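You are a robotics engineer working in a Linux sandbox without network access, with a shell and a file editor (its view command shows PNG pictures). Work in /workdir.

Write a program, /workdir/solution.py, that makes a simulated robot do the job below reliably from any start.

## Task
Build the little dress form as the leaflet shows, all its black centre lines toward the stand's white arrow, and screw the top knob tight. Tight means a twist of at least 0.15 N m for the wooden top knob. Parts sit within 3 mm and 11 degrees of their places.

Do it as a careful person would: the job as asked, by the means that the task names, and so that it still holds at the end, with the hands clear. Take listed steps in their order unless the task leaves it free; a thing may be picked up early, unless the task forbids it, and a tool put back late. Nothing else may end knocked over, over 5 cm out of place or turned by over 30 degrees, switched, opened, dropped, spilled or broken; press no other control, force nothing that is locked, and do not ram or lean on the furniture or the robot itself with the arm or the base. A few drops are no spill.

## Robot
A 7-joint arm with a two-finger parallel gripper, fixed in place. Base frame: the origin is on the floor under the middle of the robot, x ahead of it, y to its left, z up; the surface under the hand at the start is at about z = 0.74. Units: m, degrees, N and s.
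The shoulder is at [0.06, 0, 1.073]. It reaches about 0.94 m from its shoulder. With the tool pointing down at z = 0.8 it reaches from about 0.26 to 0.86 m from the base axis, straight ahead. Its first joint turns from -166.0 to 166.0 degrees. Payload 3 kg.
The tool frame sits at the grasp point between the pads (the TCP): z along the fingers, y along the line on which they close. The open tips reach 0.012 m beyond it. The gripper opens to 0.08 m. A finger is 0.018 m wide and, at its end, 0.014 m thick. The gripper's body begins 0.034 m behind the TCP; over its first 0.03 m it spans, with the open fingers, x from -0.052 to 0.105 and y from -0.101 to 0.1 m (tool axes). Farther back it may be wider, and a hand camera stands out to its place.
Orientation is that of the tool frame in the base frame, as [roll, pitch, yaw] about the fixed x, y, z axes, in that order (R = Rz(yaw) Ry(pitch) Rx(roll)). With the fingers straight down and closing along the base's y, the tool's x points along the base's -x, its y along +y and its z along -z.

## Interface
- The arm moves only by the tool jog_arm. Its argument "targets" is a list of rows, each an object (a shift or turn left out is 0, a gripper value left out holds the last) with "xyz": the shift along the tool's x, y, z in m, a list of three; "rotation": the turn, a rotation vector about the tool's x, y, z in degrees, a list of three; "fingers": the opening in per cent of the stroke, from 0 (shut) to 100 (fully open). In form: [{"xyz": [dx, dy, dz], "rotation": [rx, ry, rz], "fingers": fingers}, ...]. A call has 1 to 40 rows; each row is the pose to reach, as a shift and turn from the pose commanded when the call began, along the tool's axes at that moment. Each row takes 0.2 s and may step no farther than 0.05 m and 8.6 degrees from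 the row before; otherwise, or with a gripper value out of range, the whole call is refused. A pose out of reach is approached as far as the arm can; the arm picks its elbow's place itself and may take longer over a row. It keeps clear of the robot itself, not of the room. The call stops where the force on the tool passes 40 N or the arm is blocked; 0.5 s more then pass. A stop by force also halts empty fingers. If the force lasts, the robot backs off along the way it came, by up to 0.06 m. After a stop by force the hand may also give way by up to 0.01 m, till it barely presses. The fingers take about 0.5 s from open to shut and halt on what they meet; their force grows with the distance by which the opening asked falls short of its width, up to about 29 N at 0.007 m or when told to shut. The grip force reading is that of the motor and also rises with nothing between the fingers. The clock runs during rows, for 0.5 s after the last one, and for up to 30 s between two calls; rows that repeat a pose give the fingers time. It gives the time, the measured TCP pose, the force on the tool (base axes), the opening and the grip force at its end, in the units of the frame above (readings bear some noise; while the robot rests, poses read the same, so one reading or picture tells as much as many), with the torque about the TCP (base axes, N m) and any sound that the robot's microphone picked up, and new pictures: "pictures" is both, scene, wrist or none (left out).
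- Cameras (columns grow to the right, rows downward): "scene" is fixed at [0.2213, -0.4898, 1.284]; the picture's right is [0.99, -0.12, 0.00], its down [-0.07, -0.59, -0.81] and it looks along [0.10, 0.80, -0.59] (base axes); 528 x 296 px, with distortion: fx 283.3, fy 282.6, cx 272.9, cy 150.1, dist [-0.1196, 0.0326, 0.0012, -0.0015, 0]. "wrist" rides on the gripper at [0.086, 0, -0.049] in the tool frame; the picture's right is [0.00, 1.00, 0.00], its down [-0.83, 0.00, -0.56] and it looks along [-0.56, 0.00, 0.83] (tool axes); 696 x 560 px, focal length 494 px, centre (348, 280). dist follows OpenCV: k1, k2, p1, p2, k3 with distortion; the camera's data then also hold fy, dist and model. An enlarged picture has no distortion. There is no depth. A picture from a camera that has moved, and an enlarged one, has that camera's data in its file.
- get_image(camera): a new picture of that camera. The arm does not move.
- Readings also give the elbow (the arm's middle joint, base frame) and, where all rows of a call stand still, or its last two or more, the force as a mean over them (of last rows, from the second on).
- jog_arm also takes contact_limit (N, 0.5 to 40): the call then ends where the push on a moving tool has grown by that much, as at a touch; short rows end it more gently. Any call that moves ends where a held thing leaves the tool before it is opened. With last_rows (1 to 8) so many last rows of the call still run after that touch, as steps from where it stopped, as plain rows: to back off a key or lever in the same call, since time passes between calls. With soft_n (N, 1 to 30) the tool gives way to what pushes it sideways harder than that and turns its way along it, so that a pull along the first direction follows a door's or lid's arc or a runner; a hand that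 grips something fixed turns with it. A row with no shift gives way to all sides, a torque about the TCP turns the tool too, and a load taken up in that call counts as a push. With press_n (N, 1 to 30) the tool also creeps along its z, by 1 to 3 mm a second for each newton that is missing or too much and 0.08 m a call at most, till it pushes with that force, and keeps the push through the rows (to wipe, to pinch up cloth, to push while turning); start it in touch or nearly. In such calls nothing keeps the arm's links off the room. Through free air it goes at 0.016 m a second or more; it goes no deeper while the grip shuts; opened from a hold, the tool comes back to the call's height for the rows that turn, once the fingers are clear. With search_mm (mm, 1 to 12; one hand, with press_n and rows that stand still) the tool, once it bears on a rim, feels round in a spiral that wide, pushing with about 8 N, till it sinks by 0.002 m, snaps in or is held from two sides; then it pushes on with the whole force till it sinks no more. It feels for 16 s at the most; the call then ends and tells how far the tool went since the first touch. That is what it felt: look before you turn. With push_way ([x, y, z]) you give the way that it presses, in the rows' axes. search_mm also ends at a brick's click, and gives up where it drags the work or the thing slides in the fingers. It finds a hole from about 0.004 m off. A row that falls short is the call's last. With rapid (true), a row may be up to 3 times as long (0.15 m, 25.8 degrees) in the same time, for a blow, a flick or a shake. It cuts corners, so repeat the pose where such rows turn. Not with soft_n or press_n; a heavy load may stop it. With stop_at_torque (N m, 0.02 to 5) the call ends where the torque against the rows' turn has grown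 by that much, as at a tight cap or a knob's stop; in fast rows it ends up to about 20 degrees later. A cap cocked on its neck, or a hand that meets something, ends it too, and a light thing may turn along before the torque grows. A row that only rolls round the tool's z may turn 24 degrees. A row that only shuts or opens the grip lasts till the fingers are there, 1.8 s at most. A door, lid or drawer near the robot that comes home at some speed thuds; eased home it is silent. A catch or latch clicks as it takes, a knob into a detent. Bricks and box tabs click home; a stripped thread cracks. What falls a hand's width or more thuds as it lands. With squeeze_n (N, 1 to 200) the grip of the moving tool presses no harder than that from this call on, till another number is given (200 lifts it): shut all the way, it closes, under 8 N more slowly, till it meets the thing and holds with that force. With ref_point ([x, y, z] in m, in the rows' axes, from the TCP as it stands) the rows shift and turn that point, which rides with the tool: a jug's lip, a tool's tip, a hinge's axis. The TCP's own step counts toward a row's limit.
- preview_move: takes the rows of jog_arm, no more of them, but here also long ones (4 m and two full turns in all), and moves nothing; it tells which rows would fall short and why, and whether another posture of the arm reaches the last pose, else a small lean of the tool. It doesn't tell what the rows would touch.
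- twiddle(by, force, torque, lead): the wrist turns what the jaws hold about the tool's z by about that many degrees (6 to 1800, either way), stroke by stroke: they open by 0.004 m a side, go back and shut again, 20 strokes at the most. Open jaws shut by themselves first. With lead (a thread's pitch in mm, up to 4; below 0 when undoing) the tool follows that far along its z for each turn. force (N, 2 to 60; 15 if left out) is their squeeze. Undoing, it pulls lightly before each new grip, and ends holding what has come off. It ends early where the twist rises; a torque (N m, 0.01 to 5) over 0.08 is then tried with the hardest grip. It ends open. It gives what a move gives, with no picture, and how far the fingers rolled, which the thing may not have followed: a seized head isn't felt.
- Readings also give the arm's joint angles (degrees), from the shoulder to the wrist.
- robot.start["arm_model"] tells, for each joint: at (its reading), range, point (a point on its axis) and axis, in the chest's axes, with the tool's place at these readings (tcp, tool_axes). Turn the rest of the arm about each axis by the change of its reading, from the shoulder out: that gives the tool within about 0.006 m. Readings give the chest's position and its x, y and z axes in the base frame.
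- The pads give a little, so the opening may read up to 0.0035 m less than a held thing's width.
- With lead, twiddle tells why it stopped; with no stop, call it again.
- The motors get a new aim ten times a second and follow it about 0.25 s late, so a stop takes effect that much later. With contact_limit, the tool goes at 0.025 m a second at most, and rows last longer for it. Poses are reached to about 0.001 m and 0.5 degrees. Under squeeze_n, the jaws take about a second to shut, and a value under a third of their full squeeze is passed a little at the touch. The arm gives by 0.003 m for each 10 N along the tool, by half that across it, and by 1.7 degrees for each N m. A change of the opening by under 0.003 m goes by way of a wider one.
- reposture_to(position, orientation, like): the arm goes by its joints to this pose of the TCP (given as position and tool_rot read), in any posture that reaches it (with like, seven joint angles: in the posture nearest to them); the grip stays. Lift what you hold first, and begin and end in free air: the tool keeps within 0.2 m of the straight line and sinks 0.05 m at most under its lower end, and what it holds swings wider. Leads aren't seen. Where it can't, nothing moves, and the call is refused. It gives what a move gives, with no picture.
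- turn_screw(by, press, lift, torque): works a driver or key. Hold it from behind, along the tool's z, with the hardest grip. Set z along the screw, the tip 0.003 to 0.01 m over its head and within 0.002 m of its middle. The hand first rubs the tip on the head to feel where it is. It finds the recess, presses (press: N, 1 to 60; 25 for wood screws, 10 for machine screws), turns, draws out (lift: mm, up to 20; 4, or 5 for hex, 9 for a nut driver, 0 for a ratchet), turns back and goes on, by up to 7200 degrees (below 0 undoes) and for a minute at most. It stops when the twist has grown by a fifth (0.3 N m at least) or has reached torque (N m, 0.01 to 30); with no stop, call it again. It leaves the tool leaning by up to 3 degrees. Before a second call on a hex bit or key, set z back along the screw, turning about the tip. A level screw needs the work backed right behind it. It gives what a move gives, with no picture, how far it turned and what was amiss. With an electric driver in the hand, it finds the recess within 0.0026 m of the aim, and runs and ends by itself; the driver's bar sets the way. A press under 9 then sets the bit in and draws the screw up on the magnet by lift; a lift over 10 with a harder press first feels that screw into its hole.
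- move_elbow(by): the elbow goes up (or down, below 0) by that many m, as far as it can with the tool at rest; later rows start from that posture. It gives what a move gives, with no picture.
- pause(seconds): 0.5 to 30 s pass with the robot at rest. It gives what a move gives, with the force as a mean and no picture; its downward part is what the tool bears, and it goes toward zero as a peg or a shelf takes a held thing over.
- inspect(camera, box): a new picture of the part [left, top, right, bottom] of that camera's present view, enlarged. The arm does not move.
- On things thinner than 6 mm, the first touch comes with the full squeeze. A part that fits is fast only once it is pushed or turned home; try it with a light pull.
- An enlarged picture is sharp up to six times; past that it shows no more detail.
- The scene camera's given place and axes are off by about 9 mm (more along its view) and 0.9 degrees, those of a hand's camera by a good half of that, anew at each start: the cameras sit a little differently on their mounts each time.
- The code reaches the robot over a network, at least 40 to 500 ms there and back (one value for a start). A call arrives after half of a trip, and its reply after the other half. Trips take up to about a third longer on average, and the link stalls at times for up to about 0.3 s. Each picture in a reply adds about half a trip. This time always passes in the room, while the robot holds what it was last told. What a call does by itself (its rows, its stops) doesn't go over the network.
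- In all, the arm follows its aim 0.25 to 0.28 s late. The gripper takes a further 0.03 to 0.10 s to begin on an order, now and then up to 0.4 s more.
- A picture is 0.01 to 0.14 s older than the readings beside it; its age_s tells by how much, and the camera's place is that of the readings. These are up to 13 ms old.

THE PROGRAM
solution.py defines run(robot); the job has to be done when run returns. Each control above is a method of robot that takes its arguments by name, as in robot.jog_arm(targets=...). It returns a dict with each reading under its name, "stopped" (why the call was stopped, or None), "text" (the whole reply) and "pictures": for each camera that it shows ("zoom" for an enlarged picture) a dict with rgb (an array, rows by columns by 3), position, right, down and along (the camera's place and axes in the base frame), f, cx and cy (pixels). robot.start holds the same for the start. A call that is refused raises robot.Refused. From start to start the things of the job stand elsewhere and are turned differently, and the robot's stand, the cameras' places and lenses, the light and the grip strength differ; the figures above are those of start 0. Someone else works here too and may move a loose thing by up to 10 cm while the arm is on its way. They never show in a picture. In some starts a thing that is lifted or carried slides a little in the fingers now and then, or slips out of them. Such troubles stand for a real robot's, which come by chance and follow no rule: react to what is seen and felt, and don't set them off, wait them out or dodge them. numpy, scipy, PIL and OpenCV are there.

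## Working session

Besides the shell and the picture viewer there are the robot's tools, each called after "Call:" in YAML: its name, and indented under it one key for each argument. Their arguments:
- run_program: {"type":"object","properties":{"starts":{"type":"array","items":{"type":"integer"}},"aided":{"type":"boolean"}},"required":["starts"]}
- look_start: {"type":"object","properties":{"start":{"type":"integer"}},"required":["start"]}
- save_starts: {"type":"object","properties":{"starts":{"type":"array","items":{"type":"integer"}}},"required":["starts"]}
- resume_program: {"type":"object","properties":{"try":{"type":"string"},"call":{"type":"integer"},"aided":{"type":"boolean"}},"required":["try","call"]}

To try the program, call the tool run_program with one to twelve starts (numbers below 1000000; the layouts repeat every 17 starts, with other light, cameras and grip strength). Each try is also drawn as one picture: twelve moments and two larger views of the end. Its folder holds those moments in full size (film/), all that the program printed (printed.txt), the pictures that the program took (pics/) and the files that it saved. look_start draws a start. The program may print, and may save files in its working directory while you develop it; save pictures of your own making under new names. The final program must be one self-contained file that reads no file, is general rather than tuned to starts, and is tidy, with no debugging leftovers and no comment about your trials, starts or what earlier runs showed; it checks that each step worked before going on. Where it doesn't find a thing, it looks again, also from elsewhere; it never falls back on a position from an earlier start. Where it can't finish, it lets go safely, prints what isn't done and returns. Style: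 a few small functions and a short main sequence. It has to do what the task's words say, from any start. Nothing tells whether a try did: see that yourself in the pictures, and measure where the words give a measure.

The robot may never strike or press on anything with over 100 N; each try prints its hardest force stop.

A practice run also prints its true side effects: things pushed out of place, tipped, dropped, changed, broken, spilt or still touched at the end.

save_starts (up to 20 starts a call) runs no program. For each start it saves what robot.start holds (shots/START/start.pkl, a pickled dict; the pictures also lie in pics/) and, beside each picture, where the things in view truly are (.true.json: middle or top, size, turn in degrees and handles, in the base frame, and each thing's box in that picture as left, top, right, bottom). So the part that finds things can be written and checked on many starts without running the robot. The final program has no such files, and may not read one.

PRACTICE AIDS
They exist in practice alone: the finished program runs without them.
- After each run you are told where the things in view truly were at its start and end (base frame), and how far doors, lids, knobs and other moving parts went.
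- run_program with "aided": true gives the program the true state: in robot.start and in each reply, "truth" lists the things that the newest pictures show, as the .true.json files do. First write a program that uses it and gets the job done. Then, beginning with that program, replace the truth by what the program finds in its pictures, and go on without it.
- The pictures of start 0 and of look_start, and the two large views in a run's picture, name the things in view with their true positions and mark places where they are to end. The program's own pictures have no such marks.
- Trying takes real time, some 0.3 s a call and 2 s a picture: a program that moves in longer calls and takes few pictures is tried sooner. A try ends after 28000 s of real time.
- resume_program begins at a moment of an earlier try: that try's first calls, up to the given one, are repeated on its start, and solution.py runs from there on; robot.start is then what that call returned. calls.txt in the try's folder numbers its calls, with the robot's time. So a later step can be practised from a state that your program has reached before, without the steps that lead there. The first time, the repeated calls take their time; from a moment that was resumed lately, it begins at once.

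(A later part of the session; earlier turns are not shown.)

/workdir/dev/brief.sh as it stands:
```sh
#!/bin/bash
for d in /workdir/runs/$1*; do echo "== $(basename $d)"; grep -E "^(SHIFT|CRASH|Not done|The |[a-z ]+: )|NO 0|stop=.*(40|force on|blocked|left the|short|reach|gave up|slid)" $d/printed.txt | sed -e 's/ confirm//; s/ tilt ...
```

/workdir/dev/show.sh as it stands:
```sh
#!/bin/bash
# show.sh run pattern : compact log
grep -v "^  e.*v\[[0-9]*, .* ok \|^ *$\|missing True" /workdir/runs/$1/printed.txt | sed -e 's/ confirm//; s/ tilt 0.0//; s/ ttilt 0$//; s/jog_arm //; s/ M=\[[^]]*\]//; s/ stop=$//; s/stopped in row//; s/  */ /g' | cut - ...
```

Call:
run_program:
  starts: [153,154,155,156,157,159,161,163,166,169]
  aided: true

```text
start 153: the program ran to its end; ended at 3513 s after 1300 calls; force stops 0; side effects: none; picture: runs/047_start153/film.png
truly, at the start (base frame, m): form stand middle [0.352, 0.226, 0.864], turned 20.0 degrees; brass seat ring middle [0.578, 0.187, 0.751], turned 129.0 degrees; hip section middle [0.341, 0.42, 0.758], turned -126.0 degrees; waist section middle [0.496, 0.074, 0.756], turned 51.0 degrees; rib section middle [0.197, 0.374, 0.754], turned -42.0 degrees; chest section middle [0.674, -0.053, 0.756], turned -64.0 degrees; shoulder section middle [0.495, 0.336, 0.755], turned 92.0 degrees; neck section middle [0.437, 0.451, 0.75], turned -36.0 degrees; steel neck ring middle [0.623, 0.133, 0.751], turned 129.0 degrees; padded arm middle [0.732, 0.202, 0.835], turned -48.0 degrees; padded arm middle [0.691, 0.248, 0.835], turned 132.0 degrees; wooden top knob middle [0.205, 0.529, 0.755], turned 86.0 degrees; thick washer middle [0.02, 0.6, 0.755], turned -45.0 degrees; thick washer middle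 [-0.02, 0.56, 0.755], turned -45.0 degrees; dress form leaflet middle [0.427, 0.667, 0.873], turned -45.0 degrees; washer rest middle [0.0, 0.58, 0.748], turned -45.0 degrees
truly, at the end (base frame, m): form stand middle [0.431, 0.225, 0.864], turned 18.0 degrees; hip section middle [0.432, 0.225, 0.814], turned 17.0 degrees; waist section middle [0.432, 0.225, 0.848], turned 17.0 degrees; rib section middle [0.431, 0.225, 0.878], turned 19.0 degrees; chest section middle [0.431, 0.225, 0.908], turned 18.0 degrees; shoulder section middle [0.431, 0.225, 0.938], turned 17.0 degrees; neck section middle [0.432, 0.225, 0.963], turned 16.0 degrees; steel neck ring middle [0.431, 0.225, 0.976], turned -15.0 degrees; padded arm middle [0.486, 0.242, 0.884], turned 17.0 degrees; padded arm middle [0.588, 0.331, 0.748], turned -122.0 degrees; wooden top knob middle [0.431, 0.225, 0.995], turned 17.0 degrees; ring rest middle [0.599, 0.162, 0.744], turned -51.0 degrees; arm rest middle [0.706, 0.2, 0.82], turned -48.0 degrees

start 154: the program ran to its end; ended at 384 s after 140 calls; force stops 0; side effects: none; picture: runs/047_start154/film.png
truly, at the start (base frame, m): form stand middle [0.553, 0.4, 0.864], turned 44.0 degrees; brass seat ring middle [0.694, 0.312, 0.751], turned 121.0 degrees; hip section middle [0.286, 0.654, 0.758], turned -77.0 degrees; waist section middle [0.604, 0.227, 0.756], turned 59.0 degrees; rib section middle [0.53, 0.577, 0.754], turned 48.0 degrees; chest section middle [0.678, 0.48, 0.756], turned 32.0 degrees; shoulder section middle [0.403, 0.474, 0.755], turned 163.0 degrees; neck section middle [0.448, 0.607, 0.75], turned 62.0 degrees; steel neck ring middle [0.73, 0.252, 0.751], turned 121.0 degrees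; padded arm middle [0.864, 0.272, 0.835], turned -33.0 degrees; padded arm middle [0.812, 0.306, 0.835], turned 147.0 degrees; wooden top knob middle [0.297, 0.523, 0.755], turned -164.0 degrees; ring rest middle [0.711, 0.284, 0.744], turned -59.0 degrees
truly, at the end (base frame, m): form stand middle [0.546, 0.382, 0.864], turned 43.0 degrees; brass seat ring middle [0.678, 0.312, 0.75], turned 146.0 degrees; hip section middle [0.286, 0.654, 0.758], turned -77.0 degrees; waist section middle [0.604, 0.227, 0.756], turned 59.0 degrees; rib section middle [0.53, 0.577, 0.754], turned 48.0 degrees; chest section middle [0.678, 0.48, 0.756], turned 32.0 degrees; shoulder section middle [0.403, 0.474, 0.755], turned 163.0 degrees; neck section middle [0.448, 0.607, 0.75], turned 62.0 degrees; steel neck ring middle [0.73, 0.252, 0.751], turned 121.0 degrees; padded arm middle [0.864, 0.272, 0.835], turned -33.0 degrees; padded arm middle [0.812, 0.306, 0.835], turned 147.0 degrees; wooden top knob middle [0.297, 0.523, 0.755], turned -164.0 degrees

start 155: the program ran to its end; ended at 2958 s after 1092 calls; force stops 0; side effects: none; picture: runs/047_start155/film.png
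truly, at the start (base frame, m): form stand middle [0.657, 0.527, 0.864], turned 60.0 degrees; brass seat ring middle [0.494, 0.268, 0.751], turned 142.0 degrees; hip section middle [0.298, 0.507, 0.758], turned 119.0 degrees; waist section middle [0.417, 0.41, 0.756], turned -56.0 degrees; rib section middle [0.295, 0.722, 0.754], turned -159.0 degrees; chest section middle [0.57, 0.127, 0.756], turned -126.0 degrees; shoulder section middle [0.449, 0.578, 0.755], turned 116.0 degrees; neck section middle [0.141, 0.667, 0.75], turned 82.0 degrees; steel neck ring middle [0.55, 0.225, 0.751], turned 142.0 degrees; padded arm middle [0.735, 0.206, 0.835], turned -59.0 degrees; padded arm middle [0.703, 0.26, 0.835], turned 121.0 degrees; wooden top knob middle [0.477, 0.35, 0.755], turned -153.0 degrees; washer rest middle [0.071, 0.721, 0.748], turned -45.0 degrees; thick washer middle [0.091, 0.741, 0.755], turned -45.0 degrees
truly, at the end (base frame, m): form stand middle [0.561, 0.441, 0.864], turned 58.0 degrees; hip section middle [0.561, 0.441, 0.814], turned 58.0 degrees; waist section middle [0.561, 0.44, 0.848], turned 58.0 degrees; rib section middle [0.561, 0.441, 0.878], turned 58.0 degrees; chest section middle [0.561, 0.441, 0.908], turned 57.0 degrees; shoulder section middle [0.561, 0.44, 0.938], turned 56.0 degrees; neck section middle [0.561, 0.441, 0.963], turned 55.0 degrees; steel neck ring middle [0.561, 0.44, 0.976], turned -38.0 degrees; padded arm middle [0.593, 0.488, 0.884], turned 56.0 degrees; wooden top knob middle [0.561, 0.441, 0.995], turned -126.0 degrees; ring rest middle [0.52, 0.249, 0.744], turned -38.0 degrees; arm rest middle [0.726, 0.206, 0.82], turned -59.0 degrees; dress form leaflet middle [0.498, 0.809, 0.873], turned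 -45.0 degrees

start 156: the program ran to its end; ended at 148 s after 52 calls; force stops 0; side effects: none; picture: runs/047_start156/film.png
truly, at the start (base frame, m): form stand middle [0.48, 0.41, 0.864], turned 41.0 degrees; brass seat ring middle [0.455, 0.252, 0.751], turned 135.0 degrees; hip section middle [0.391, 0.187, 0.758], turned -64.0 degrees; waist section middle [0.528, 0.044, 0.756], turned 7.0 degrees; rib section middle [0.302, 0.356, 0.754], turned -30.0 degrees; chest section middle [0.661, 0.155, 0.756], turned -85.0 degrees; shoulder section middle [0.372, 0.487, 0.755], turned 56.0 degrees; neck section middle [0.149, 0.645, 0.75], turned -66.0 degrees; steel neck ring middle [0.505, 0.203, 0.751], turned 135.0 degrees; padded arm middle [0.741, 0.232, 0.835], turned -47.0 degrees; padded arm middle [0.699, 0.277, 0.835], turned 133.0 degrees; wooden top knob middle [0.147, 0.459, 0.755], turned -71.0 degrees; ring rest middle [0.478, 0.229, 0.744], turned -45.0 degrees; arm rest middle [0.72, 0.255, 0.82], turned -47.0 degrees
truly, at the end (base frame, m): form stand middle [0.48, 0.41, 0.864], turned 41.0 degrees; brass seat ring middle [0.455, 0.252, 0.751], turned 135.0 degrees; hip section middle [0.391, 0.187, 0.758], turned -64.0 degrees; waist section middle [0.528, 0.044, 0.756], turned 7.0 degrees; rib section middle [0.302, 0.356, 0.754], turned -30.0 degrees; chest section middle [0.661, 0.155, 0.756], turned -85.0 degrees; shoulder section middle [0.372, 0.487, 0.755], turned 56.0 degrees; neck section middle [0.149, 0.645, 0.75], turned -66.0 degrees; steel neck ring middle [0.505, 0.203, 0.751], turned 135.0 degrees; padded arm middle [0.741, 0.232, 0.835], turned -47.0 degrees; padded arm middle [0.699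, 0.277, 0.835], turned 133.0 degrees; wooden top knob middle [0.147, 0.459, 0.755], turned -71.0 degrees

start 157: the program ran to its end; ended at 890 s after 387 calls; force stops 0; side effects: none; picture: runs/047_start157/film.png
truly, at the start (base frame, m): form stand middle [0.154, 0.466, 0.864], turned 35.0 degrees; brass seat ring middle [0.354, 0.445, 0.751], turned 158.0 degrees; hip section middle [-0.033, 0.511, 0.758], turned -135.0 degrees; waist section middle [0.554, 0.315, 0.756], turned 180.0 degrees; rib section middle [-0.161, 0.527, 0.754], turned -118.0 degrees; chest section middle [0.6, 0.422, 0.756], turned 66.0 degrees; shoulder section middle [0.299, 0.669, 0.755], turned 48.0 degrees; neck section middle [0.01, 0.402, 0.75], turned 45.0 degrees; steel neck ring middle [0.419, 0.418, 0.751], turned 158.0 degrees; padded arm middle [0.498, 0.57, 0.835], turned -6.0 degrees; padded arm middle [0.436, 0.576, 0.835], turned 174.0 degrees; wooden top knob middle [0.449, 0.328, 0.755], turned 49.0 degrees; thick washer middle [-0.26, 0.388, 0.755], turned 0.0 degrees; yellow fly weight middle [-0.255, 0.49, 0.753], turned 180.0 degrees; thick washer middle [-0.26, 0.332, 0.755], turned 0.0 degrees; washer rest middle [-0.26, 0.36, 0.748], turned 0.0 degrees
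truly, at the end (base frame, m): form stand middle [0.154, 0.466, 0.864], turned 35.0 degrees; hip section middle [0.154, 0.466, 0.814], turned 34.0 degrees; waist section middle [0.153, 0.465, 0.848], turned 35.0 degrees; rib section middle [0.154, 0.465, 0.878], turned 35.0 degrees; chest section middle [0.154, 0.466, 0.908], turned 33.0 degrees; shoulder section middle [0.154, 0.466, 0.939], turned 33.0 degrees; neck section middle [0.154, 0.466, 0.964], turned 34.0 degrees; steel neck ring middle [0.328, 0.453, 0.745], turned -121.0 degrees; padded arm middle [0.498, 0.57, 0.835], turned -6.0 degrees; padded arm middle [0.436, 0.576, 0.835], turned 174.0 degrees; wooden top knob middle [0.449, 0.328, 0.755], turned 49.0 degrees; dress form leaflet middle [-0.023, 0.719, 0.873], turned 1.0 degrees

start 159: the program ran to its end; ended at 1005 s after 337 calls; force stops 0; side effects: none; picture: runs/047_start159/film.png
truly, at the start (base frame, m): form stand middle [0.555, 0.48, 0.864], turned -116.0 degrees; brass seat ring middle [0.505, 0.279, 0.751], turned 115.0 degrees; hip section middle [0.354, 0.464, 0.758], turned 142.0 degrees; waist section middle [0.32, 0.341, 0.756], turned 122.0 degrees; rib section middle [0.142, 0.646, 0.754], turned -92.0 degrees; chest section middle [0.747, 0.18, 0.756], turned 101.0 degrees; shoulder section middle [0.367, 0.579, 0.755], turned -45.0 degrees; neck section middle [0.297, 0.664, 0.75], turned 138.0 degrees; steel neck ring middle [0.534, 0.215, 0.751], turned 115.0 degrees; padded arm middle [0.698, 0.352, 0.835], turned -59.0 degrees; padded arm middle [0.666, 0.405, 0.835], turned 121.0 degrees; wooden top knob middle [0.385, 0.284, 0.755], turned -99.0 degrees; thick washer middle [0.02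, 0.741, 0.755], turned -45.0 degrees; washer rest middle [0.0, 0.721, 0.748], turned -45.0 degrees
truly, at the end (base frame, m): form stand middle [0.555, 0.48, 0.864], turned -116.0 degrees; brass seat ring middle [0.555, 0.48, 0.796], turned -25.0 degrees; hip section middle [0.509, 0.641, 0.768], turned 70.0 degrees; waist section middle [0.32, 0.341, 0.756], turned 122.0 degrees; rib section middle [0.142, 0.646, 0.754], turned -92.0 degrees; shoulder section middle [0.367, 0.579, 0.755], turned -45.0 degrees; neck section middle [0.297, 0.664, 0.75], turned 138.0 degrees; steel neck ring middle [0.534, 0.215, 0.751], turned 115.0 degrees; wooden top knob middle [0.385, 0.284, 0.755], turned -99.0 degrees; ring rest middle [0.519, 0.25, 0.744], turned -65.0 degrees

start 161: the program ran to its end; ended at 4251 s after 1477 calls; force stops 0; side effects: none; picture: runs/047_start161/film.png
truly, at the start (base frame, m): form stand middle [0.775, 0.421, 0.864], turned 49.0 degrees; brass seat ring middle [0.658, 0.338, 0.751], turned 143.0 degrees; hip section middle [0.3, 0.403, 0.758], turned -171.0 degrees; waist section middle [0.618, 0.069, 0.756], turned 77.0 degrees; rib section middle [0.498, 0.36, 0.754], turned -168.0 degrees; chest section middle [0.846, 0.077, 0.756], turned -38.0 degrees; shoulder section middle [0.426, 0.531, 0.755], turned -155.0 degrees; neck section middle [0.399, 0.294, 0.75], turned 90.0 degrees; steel neck ring middle [0.714, 0.295, 0.751], turned 143.0 degrees; padded arm middle [0.815, 0.221, 0.835], turned -36.0 degrees; padded arm middle [0.765, 0.257, 0.835], turned 144.0 degrees; wooden top knob middle [0.577, 0.447, 0.755], turned 174.0 degrees
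truly, at the end (base frame, m): form stand middle [0.544, 0.187, 0.864], turned 46.0 degrees; hip section middle [0.544, 0.187, 0.814], turned 45.0 degrees; waist section middle [0.544, 0.187, 0.848], turned 44.0 degrees; rib section middle [0.544, 0.187, 0.878], turned 43.0 degrees; chest section middle [0.544, 0.187, 0.908], turned 44.0 degrees; shoulder section middle [0.544, 0.187, 0.938], turned 43.0 degrees; neck section middle [0.544, 0.187, 0.963], turned 42.0 degrees; steel neck ring middle [0.543, 0.186, 0.976], turned -139.0 degrees; padded arm middle [0.502, 0.147, 0.884], turned -137.0 degrees; padded arm middle [0.586, 0.226, 0.884], turned 43.0 degrees; wooden top knob middle [0.544, 0.187, 0.995], turned 144.0 degrees; arm rest middle [0.789, 0.24, 0.82], turned -56.0 degrees; ring rest middle [0.686, 0.378, 0.744], turned -37.0 degrees

start 163: the program ran to its end; ended at 2796 s after 1171 calls; force stops 0; side effects: none; picture: runs/047_start163/film.png
truly, at the start (base frame, m): form stand middle [0.653, 0.442, 0.864], turned 141.0 degrees; brass seat ring middle [0.646, 0.261, 0.751], turned 133.0 degrees; hip section middle [0.386, 0.407, 0.758], turned 175.0 degrees; waist section middle [0.524, 0.316, 0.756], turned 166.0 degrees; rib section middle [0.255, 0.655, 0.754], turned 73.0 degrees; chest section middle [0.574, 0.176, 0.756], turned 17.0 degrees; shoulder section middle [0.347, 0.557, 0.755], turned -173.0 degrees; neck section middle [0.253, 0.456, 0.75], turned -42.0 degrees; steel neck ring middle [0.694, 0.209, 0.751], turned 133.0 degrees; padded arm middle [0.816, 0.304, 0.835], turned -82.0 degrees; padded arm middle [0.808, 0.365, 0.835], turned 98.0 degrees; wooden top knob middle [0.582, 0.522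, 0.755], turned 29.0 degrees
truly, at the end (base frame, m): form stand middle [0.653, 0.442, 0.864], turned 141.0 degrees; hip section middle [0.653, 0.442, 0.814], turned 140.0 degrees; waist section middle [0.653, 0.442, 0.848], turned 140.0 degrees; rib section middle [0.653, 0.442, 0.878], turned 138.0 degrees; chest section middle [0.653, 0.442, 0.908], turned 139.0 degrees; shoulder section middle [0.653, 0.442, 0.938], turned 138.0 degrees; neck section middle [0.653, 0.442, 0.963], turned 136.0 degrees; steel neck ring middle [0.654, 0.442, 0.976], turned -15.0 degrees; padded arm middle [0.696, 0.404, 0.884], turned -42.0 degrees; padded arm middle [0.61, 0.481, 0.884], turned 138.0 degrees; wooden top knob middle [0.653, 0.442, 0.995], turned 33.0 degrees; arm rest middle [0.795, 0.326, 0.82], turned -82.0 degrees; ring rest middle [0.668, 0.237, 0.744], turned -47.0 degrees; dress form leaflet middle [0.532, 0.753, 0.873], turned -45.0 degrees

start 166: the program ran to its end; ended at 2472 s after 999 calls; force stops 0; side effects: none; picture: runs/047_start166/film.png
truly, at the start (base frame, m): form stand middle [0.501, 0.534, 0.864], turned -64.0 degrees; brass seat ring middle [0.421, 0.425, 0.751], turned 139.0 degrees; hip section middle [0.157, 0.719, 0.758], turned -26.0 degrees; waist section middle [0.341, 0.344, 0.756], turned -99.0 degrees; rib section middle [0.248, 0.575, 0.754], turned 170.0 degrees; chest section middle [0.727, 0.327, 0.756], turned -137.0 degrees; shoulder section middle [0.283, 0.448, 0.755], turned -135.0 degrees; neck section middle [0.203, 0.492, 0.75], turned 58.0 degrees; steel neck ring middle [0.474, 0.379, 0.751], turned 139.0 degrees; padded arm middle [0.678, 0.444, 0.835], turned -36.0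 degrees; padded arm middle [0.628, 0.48, 0.835], turned 144.0 degrees; wooden top knob middle [0.096, 0.53, 0.755], turned -108.0 degrees; ring rest middle [0.445, 0.404, 0.744], turned -41.0 degrees
truly, at the end (base frame, m): form stand middle [0.507, 0.529, 0.864], turned -69.0 degrees; hip section middle [0.506, 0.529, 0.814], turned -69.0 degrees; waist section middle [0.507, 0.529, 0.848], turned -69.0 degrees; rib section middle [0.506, 0.529, 0.878], turned -69.0 degrees; chest section middle [0.507, 0.529, 0.908], turned -69.0 degrees; shoulder section middle [0.507, 0.529, 0.938], turned -69.0 degrees; neck section middle [0.507, 0.529, 0.963], turned -71.0 degrees; steel neck ring middle [0.507, 0.53, 0.976], turned -102.0 degrees; padded arm middle [0.484, 0.584, 0.885], turned 118.0 degrees; padded arm middle [0.527, 0.476, 0.884], turned -69.0 degrees; wooden top knob middle [0.507, 0.529, 0.995], turned -65.0 degrees; arm rest middle [0.679, 0.47, 0.82], turned -36.0 degrees; ring rest middle [0.446, 0.404, 0.744], turned -41.0 degrees; dress form leaflet middle [0.359, 0.842, 0.873], turned -40.0 degrees

start 169: the program ran to its end; ended at 1237 s after 569 calls; force stops 0; side effects: form knob on the floor; picture: runs/047_start169/film.png
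truly, at the start (base frame, m): form stand middle [0.456, 0.276, 0.864], turned -82.0 degrees; brass seat ring middle [0.549, 0.145, 0.751], turned 129.0 degrees; hip section middle [0.293, 0.333, 0.758], turned -123.0 degrees; waist section middle [0.515, 0.024, 0.756], turned -104.0 degrees; rib section middle [0.325, 0.459, 0.754], turned 125.0 degrees; chest section middle [0.675, -0.028, 0.756], turned 171.0 degrees; shoulder section middle [0.13, 0.457, 0.755], turned 16.0 degrees; neck section middle [0.229, 0.419, 0.75], turned 180.0 degrees; steel neck ring middle [0.594, 0.091, 0.751], turned 129.0 degrees; padded arm middle [0.649, 0.184, 0.835], turned -72.0 degrees; padded arm middle [0.63, 0.243, 0.835], turned 108.0 degrees; wooden top knob middle [0.312, 0.225, 0.755], turned 83.0 degrees; ring rest middle [0.57, 0.12, 0.744], turned -51.0 degrees; arm rest middle [0.64, 0.213, 0.82], turned -72.0 degrees
truly, at the end (base frame, m): form stand middle [0.457, 0.275, 0.864], turned -83.0 degrees; hip section middle [0.457, 0.275, 0.814], turned -84.0 degrees; waist section middle [0.456, 0.275, 0.848], turned -84.0 degrees; rib section middle [0.457, 0.275, 0.878], turned -83.0 degrees; chest section middle [0.456, 0.275, 0.908], turned -83.0 degrees; shoulder section middle [0.457, 0.275, 0.939], turned -83.0 degrees; neck section middle [0.457, 0.275, 0.964], turned -83.0 degrees; steel neck ring middle [0.456, 0.275, 0.977], turned -113.0 degrees; padded arm middle [0.649, 0.184, 0.835], turned -72.0 degrees; padded arm middle [0.63, 0.243, 0.835], turned 108.0 degrees; wooden top knob middle [-0.309, -0.029, 0.014], turned 162.0 degrees
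```

```bash
cd /workdir && wc -l src/*.py && W=150 dev/brief.sh 047 | grep -v "NO 0" | head -220
```

```text
   75 src/a_geometry.py
  149 src/b_shapes.py
  194 src/c_vision.py
  152 src/d_table.py
  132 src/e_reach.py
  132 src/f_hand.py
  272 src/g_bench.py
  299 src/h_plan.py
  338 src/i_job.py
   10 src/z_run.py
 1753 total
== 047_start153
SHIFT stand (352.1,226.2,740.0) yaw -69.5 -> (411.6,234.3,740.0) yaw -69.5 tilt 0.0 lift 0.012 lean 0
SHIFTED (411.4,234.0,740.0) yaw -69.2
SHIFT waist (495.7,73.8,740.0) yaw -38.7 -> (495.7,73.8,740.0) yaw 6.3 tilt 0.0 lift 0.012 lean 0
SHIFTED (495.0,74.5,740.0) yaw 6.6
waist: it slipped out of the fingers
SHIFT waist (524.0,141.3,771.0) yaw -4.8 tilt 179.2 -> (524.3,141.1,771.0) yaw 40.2 tilt 179.2 lift 0.012 lean 166
SHIFTED (524.4,141.2,771.0) yaw 39.6 tilt 179.2
waist: it had fallen over and has been turned
chest: it slipped out of the fingers
knob: it slipped out of the fingers
SHIFT stand (411.3,233.1,740.0) yaw -69.3 -> (429.2,224.2,740.0) yaw -69.3 tilt 0.0 lift 0.012 lean 0
SHIFTED (430.2,223.7,740.0) yaw -67.8
knob: it had fallen over and has been turned
SHIFT knob (217.6,431.1,753.5) yaw -158.1 tilt 90.0 -> (216.5,417.7,753.5) yaw 156.9 tilt 90.0 lift 0.012 lean 90
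SHIFTED (216.3,418.1,753.5) yaw 154.2 tilt 90.0
knob: it had fallen over and has been turned
first arm: it slipped out of the fingers
SHIFT arm rest (711.2,225.1,740.0) yaw 131.6 -> (716.8,145.3,740.0) yaw 131.6 tilt 0.0 lift 0.012 lean 0
SHIFTED (717.3,144.5,740.0) yaw 131.5
second arm: there is no room to take hold of it
second arm: there is no room to take hold of it
second arm: there is no room to take hold of it
second arm: there is no room to take hold of it
second arm: there is no room to take hold of it
second arm: there is no room to take hold of it
second arm: there is no room to take hold of it
second arm: there is no room to take hold of it
second arm: there is no room to take hold of it
SHIFT arm rest (717.7,144.3,740.0) yaw 131.5 -> (704.9,203.0,740.0) yaw 131.6 tilt 0.0 lift 0.012 lean 0
SHIFTED (706.6,200.1,740.0) yaw 131.8
Not done: second arm.
== 047_start154
SHIFT stand (552.6,400.4,740.0) yaw -46.4 -> (545.5,381.7,740.0) yaw -46.4 tilt 0.0 lift 0.012 lean 0
SHIFTED (546.3,382.0,740.0) yaw -46.7
brass ring: it slipped out of the fingers
brass ring: it, or the stand, is not to be seen
Not done: brass ring, hip, waist, rib, chest, shoulder, neck, steel ring, knob, first arm, second arm.
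== 047_start155
SHIFT stand (657.1,526.9,740.0) yaw -30.4 -> (559.7,440.9,740.0) yaw -30.4 tilt 0.0 lift 0.012 lean 8
SHIFTED (561.6,440.5,740.0) yaw -30.4
waist: it slipped out of the fingers
SHIFT waist (446.1,420.9,771.2) yaw -84.5 tilt 179.4 -> (446.5,420.9,771.2) yaw -129.5 tilt 179.4 lift 0.012 lean 179
SHIFTED (446.3,421.5,771.2) yaw -128.8 tilt 179.4
waist: it had fallen over and has been turned
chest: it slipped out of the fingers
neck: it slipped out of the fingers
SHIFT knob (477.6,350.7,740.0) yaw -179.5 -> (462.2,337.8,740.0) yaw -179.5 tilt 0.0 lift 0.012 lean 8
SHIFTED (462.3,337.9,740.0) yaw -94.0
first arm: it slipped out of the fingers
SHIFT arm rest (718.6,232.8,740.0) yaw 121.2 -> (711.3,193.4,740.0) yaw 121.2 tilt 0.0 lift 0.012 lean 0
SHIFTED (711.8,191.5,740.0) yaw 121.1
second arm: there is no room to take hold of it
second arm: there is no room to take hold of it
second arm: there is no room to take hold of it
second arm: there is no room to take hold of it
second arm: there is no room to take hold of it
second arm: there is no room to take hold of it
second arm: there is no room to take hold of it
second arm: there is no room to take hold of it
second arm: there is no room to take hold of it
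SHIFT arm rest (711.9,191.7,740.0) yaw 121.2 -> (725.7,206.2,740.0) yaw 121.2 tilt 0.0 lift 0.012 lean 0
SHIFTED (726.0,206.0,740.0) yaw 121.1
Not done: second arm.
== 047_start156
brass ring: it, or the stand, is not to be seen
Not done: brass ring, hip, waist, rib, chest, shoulder, neck, steel ring, knob, first arm, second arm.
== 047_start157
hip: the hip is no longer where it was
waist: it slipped out of the fingers
steel ring: it slipped out of the fingers
steel ring: it, or the stand, is not to be seen
Not done: steel ring, knob, first arm, second arm.
== 047_start159
hip: the hip is no longer where it was
hip: it slipped out of the fingers
hip: there is no room to take hold of it
hip: there is no room to take hold of it
hip: there is no room to take hold of it
hip: there is no room to take hold of it
hip: there is no room to take hold of it
hip: there is no room to take hold of it
hip: there is no room to take hold of it
Not done: hip, waist, rib, chest, shoulder, neck, steel ring, knob, first arm, second arm.
== 047_start161
SHIFT stand (775.8,421.1,740.0) yaw -41.8 -> (544.4,185.9,740.0) yaw -41.8 tilt 0.0 lift 0.028 lean 15
SHIFTED (543.8,184.6,740.0) yaw -41.3
SHIFT waist (618.4,68.7,740.0) yaw -13.0 -> (618.4,68.7,740.0) yaw 77.0 tilt 0.0 lift 0.012 lean 22
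SHIFTED (617.8,69.0,740.0) yaw 77.2
waist: it slipped out of the fingers
SHIFT waist (609.8,86.6,740.0) yaw 32.3 -> (612.9,66.8,740.0) yaw 77.3 tilt 0.0 lift 0.012 lean 28
SHIFTED (613.4,66.5,740.0) yaw 77.3
 #320 t=859 {} p=[482.7, 356.1, 998.4] F=[0.0, 0.3, 1.2] gap=0.0 j7=-130.4 stop= 11: the held thing left the tool
rib: it slipped out of the fingers
rib: it had fallen over and has been turned
neck: it slipped out of the fingers
 #591 t=1662 {} p=[462.4, 268.9, 902.8] F=[0.7, 0.7, 0.0] gap=0.0 j7=-30.4 stop= 8: the held thing left the tool
neck: it slipped out of the fingers
neck: it had fallen over and has been turned
neck: the neck is no longer where it was
neck: the neck is no longer where it was
neck: it had fallen over and has been turned
SHIFT ring rest (683.7,318.0,740.0) yaw -37.2 -> (686.9,377.9,740.0) yaw -37.2 tilt 0.0 lift 0 lean 15
SHIFTED (686.4,378.4,740.0) yaw -37.4
SHIFT arm rest (790.5,239.1,740.0) yaw 144.1 -> (790.5,239.1,740.0) yaw 124.1 tilt 0.0 lift 0.012 lean 0
SHIFTED (789.5,239.7,740.0) yaw 124.1
second arm: it slipped out of the fingers
second arm: the fingers closed to 0 mm, not 39
second arm: it had fallen over and has been turned
ring rest: there is no room to take hold of it
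ring rest: there is no room to take hold of it
ring rest: there is no room to take hold of it
ring rest: there is no room to take hold of it
ring rest: there is no room to take hold of it
ring rest: there is no room to take hold of it
ring rest: there is no room to take hold of it
ring rest: there is no room to take hold of it
ring rest: there is no room to take hold of it
Not done: the ring rest is not back in its place.
The dress form is built.
== 047_start163
hip: it slipped out of the fingers
 #156 t=367 {} p=[510.0, 317.7, 890.8] F=[0.0, 0.5, 1.0] gap=0.0002 j7=-90.6 stop= 7: the held thing left the tool
waist: it slipped out of the fingers
chest: the stand is no longer where it was
neck: it slipped out of the fingers
SHIFT knob (582.1,521.3,740.0) yaw 104.2 -> (539.7,563.8,740.0) yaw 104.2 tilt 0.0 lift 0.012 lean 42
SHIFTED (538.8,562.3,740.0) yaw 49.6
SHIFT arm rest (812.0,334.3,740.0) yaw 98.0 -> (788.5,302.0,740.0) yaw 118.0 tilt 0.0 lift 0.012 lean 10
SHIFTED (789.2,301.4,740.0) yaw 117.5
second arm: it slipped out of the fingers
SHIFT second arm (498.5,323.5,753.7) yaw 90.4 tilt 87.6 -> (496.5,367.3,753.7) yaw 45.4 tilt 87.6 lift 0.012 lean 88
SHIFTED (497.7,366.8,753.7) yaw 43.7 tilt 87.6
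 #827 t=2060 {} p=[765.9, 286.4, 1188.2] F=[0.5, -0.8, -1.2] gap=0.0001 j7=-29.6 thud, thud stop= 11: the held thing left the tool
second arm: it slipped out of the fingers
SHIFT arm rest (789.3,301.2,740.0) yaw 117.2 -> (789.3,301.2,740.0) yaw 98.0 tilt 0.0 lift 0.012 lean 0
SHIFTED (789.2,302.2,740.0) yaw 98.3
SHIFT second arm (590.0,249.3,745.6) yaw 42.5 tilt 87.7 -> (546.4,252.6,745.6) yaw -2.5 tilt 87.7 lift 0.012 lean 88
SHIFTED (547.0,252.9,745.6) yaw -3.1 tilt 87.7
second arm: it had fallen over and has been turned
SHIFT arm rest (789.4,301.9,740.0) yaw 98.3 -> (770.9,294.3,740.0) yaw 98.0 tilt 0.0 lift 0.012 lean 0
SHIFTED (770.5,293.1,740.0) yaw 98.6
SHIFT arm rest (770.3,293.4,740.0) yaw 98.4 -> (794.6,325.2,740.0) yaw 98.0 tilt 0.0 lift 0.012 lean 8
SHIFTED (795.4,325.4,740.0) yaw 98.4
The dress form is built.
== 047_start166
hip: the hip is no longer where it was
waist: it slipped out of the fingers
shoulder: it slipped out of the fingers
shoulder: it had fallen over and has been turned
neck: it slipped out of the fingers
knob: it had fallen over and has been turned
knob: it had fallen over and has been turned
SHIFT arm rest (652.6,461.7,740.0) yaw 144.2 -> (652.6,461.7,740.0) yaw 124.2 tilt 0.0 lift 0.012 lean 0
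SHIFTED (652.7,460.8,740.0) yaw 124.2
second arm: it slipped out of the fingers
SHIFT arm rest (653.0,460.5,740.0) yaw 124.2 -> (672.8,463.2,740.0) yaw 144.2 tilt 0.0 lift 0.012 lean 0
SHIFTED (673.4,461.8,740.0) yaw 143.9
second arm: it had fallen over and has been turned
SHIFT arm rest (673.2,462.0,740.0) yaw 143.9 -> (691.6,454.2,740.0) yaw 164.2 tilt 0.0 lift 0.012 lean 0
SHIFTED (692.3,454.5,740.0) yaw 164.4
SHIFT arm rest (692.5,454.8,740.0) yaw 164.2 -> (680.9,471.1,740.0) yaw 144.2 tilt 0.0 lift 0.012 lean 0
SHIFTED (679.7,469.8,740.0) yaw 144.3
The dress form is built.
== 047_start169
SHIFT ring rest (570.1,120.3,740.0) yaw -50.5 -> (589.3,114.5,740.0) yaw -50.5 tilt 0.0 lift 0 lean 0
SHIFTED (586.3,116.2,740.0) yaw -50.3
hip: it slipped out of the fingers
waist: it slipped out of the fingers
SHIFT knob (311.6,225.7,740.0) yaw 23.8 -> (325.0,210.8,740.0) yaw 23.8 tilt 0.0 lift 0.012 lean 8
SHIFTED (326.6,210.3,740.0) yaw 75.7
knob: it slipped out of the fingers
knob: it, or the stand, is not to be seen
Not done: knob, first arm, second arm.
```

```bash
cd /workdir && dev/show.sh 047_start156 | head -90; ls runs/047_start156 runs/047_start156/pics | head -60
```

```text
SLIPS {'rib': 17, 'shoulder': 23, 'neck': 17, 'first arm': 10}
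 mount [1.91 4.77 9.37] [ 0.34 -0.06 -0.13] 9 views [0.69]
 missing False
 missing False
 missing False
 mount [2.15 4.96 7.32] [ 0.23 -0.09 -0.14] 16 views [0.75, 0.69, 0.74, 0.8, 0.68, 0.77, 0.76, 0.8, 0.79]
 e12 survey 53s table (663.7,-165.5,740.0) yaw 45.1 [0.588 1.455]
brass ring: it, or the stand, is not to be seen
Not done: brass ring, hip, waist, rib, chest, shoulder, neck, steel ring, knob, first arm, second arm.
runs/047_start156:
calls.txt
film
film.png
log.pkl
pics
printed.txt
solution.py

runs/047_start156/pics:
000_scene.json
000_scene.png
000_wrist.json
000_wrist.png
003_wrist.json
003_wrist.png
006_wrist.json
006_wrist.png
010_wrist.json
010_wrist.png
014_wrist.json
014_wrist.png
016_wrist.json
016_wrist.png
020_wrist.json
020_wrist.png
027_wrist.json
027_wrist.png
031_wrist.json
031_wrist.png
035_wrist.json
035_wrist.png
042_wrist.json
042_wrist.png
044_wrist.json
044_wrist.png
048_wrist.json
048_wrist.png
052_wrist.json
052_wrist.png
059_wrist.json
059_wrist.png
062_wrist.json
062_wrist.png
066_wrist.json
066_wrist.png
```

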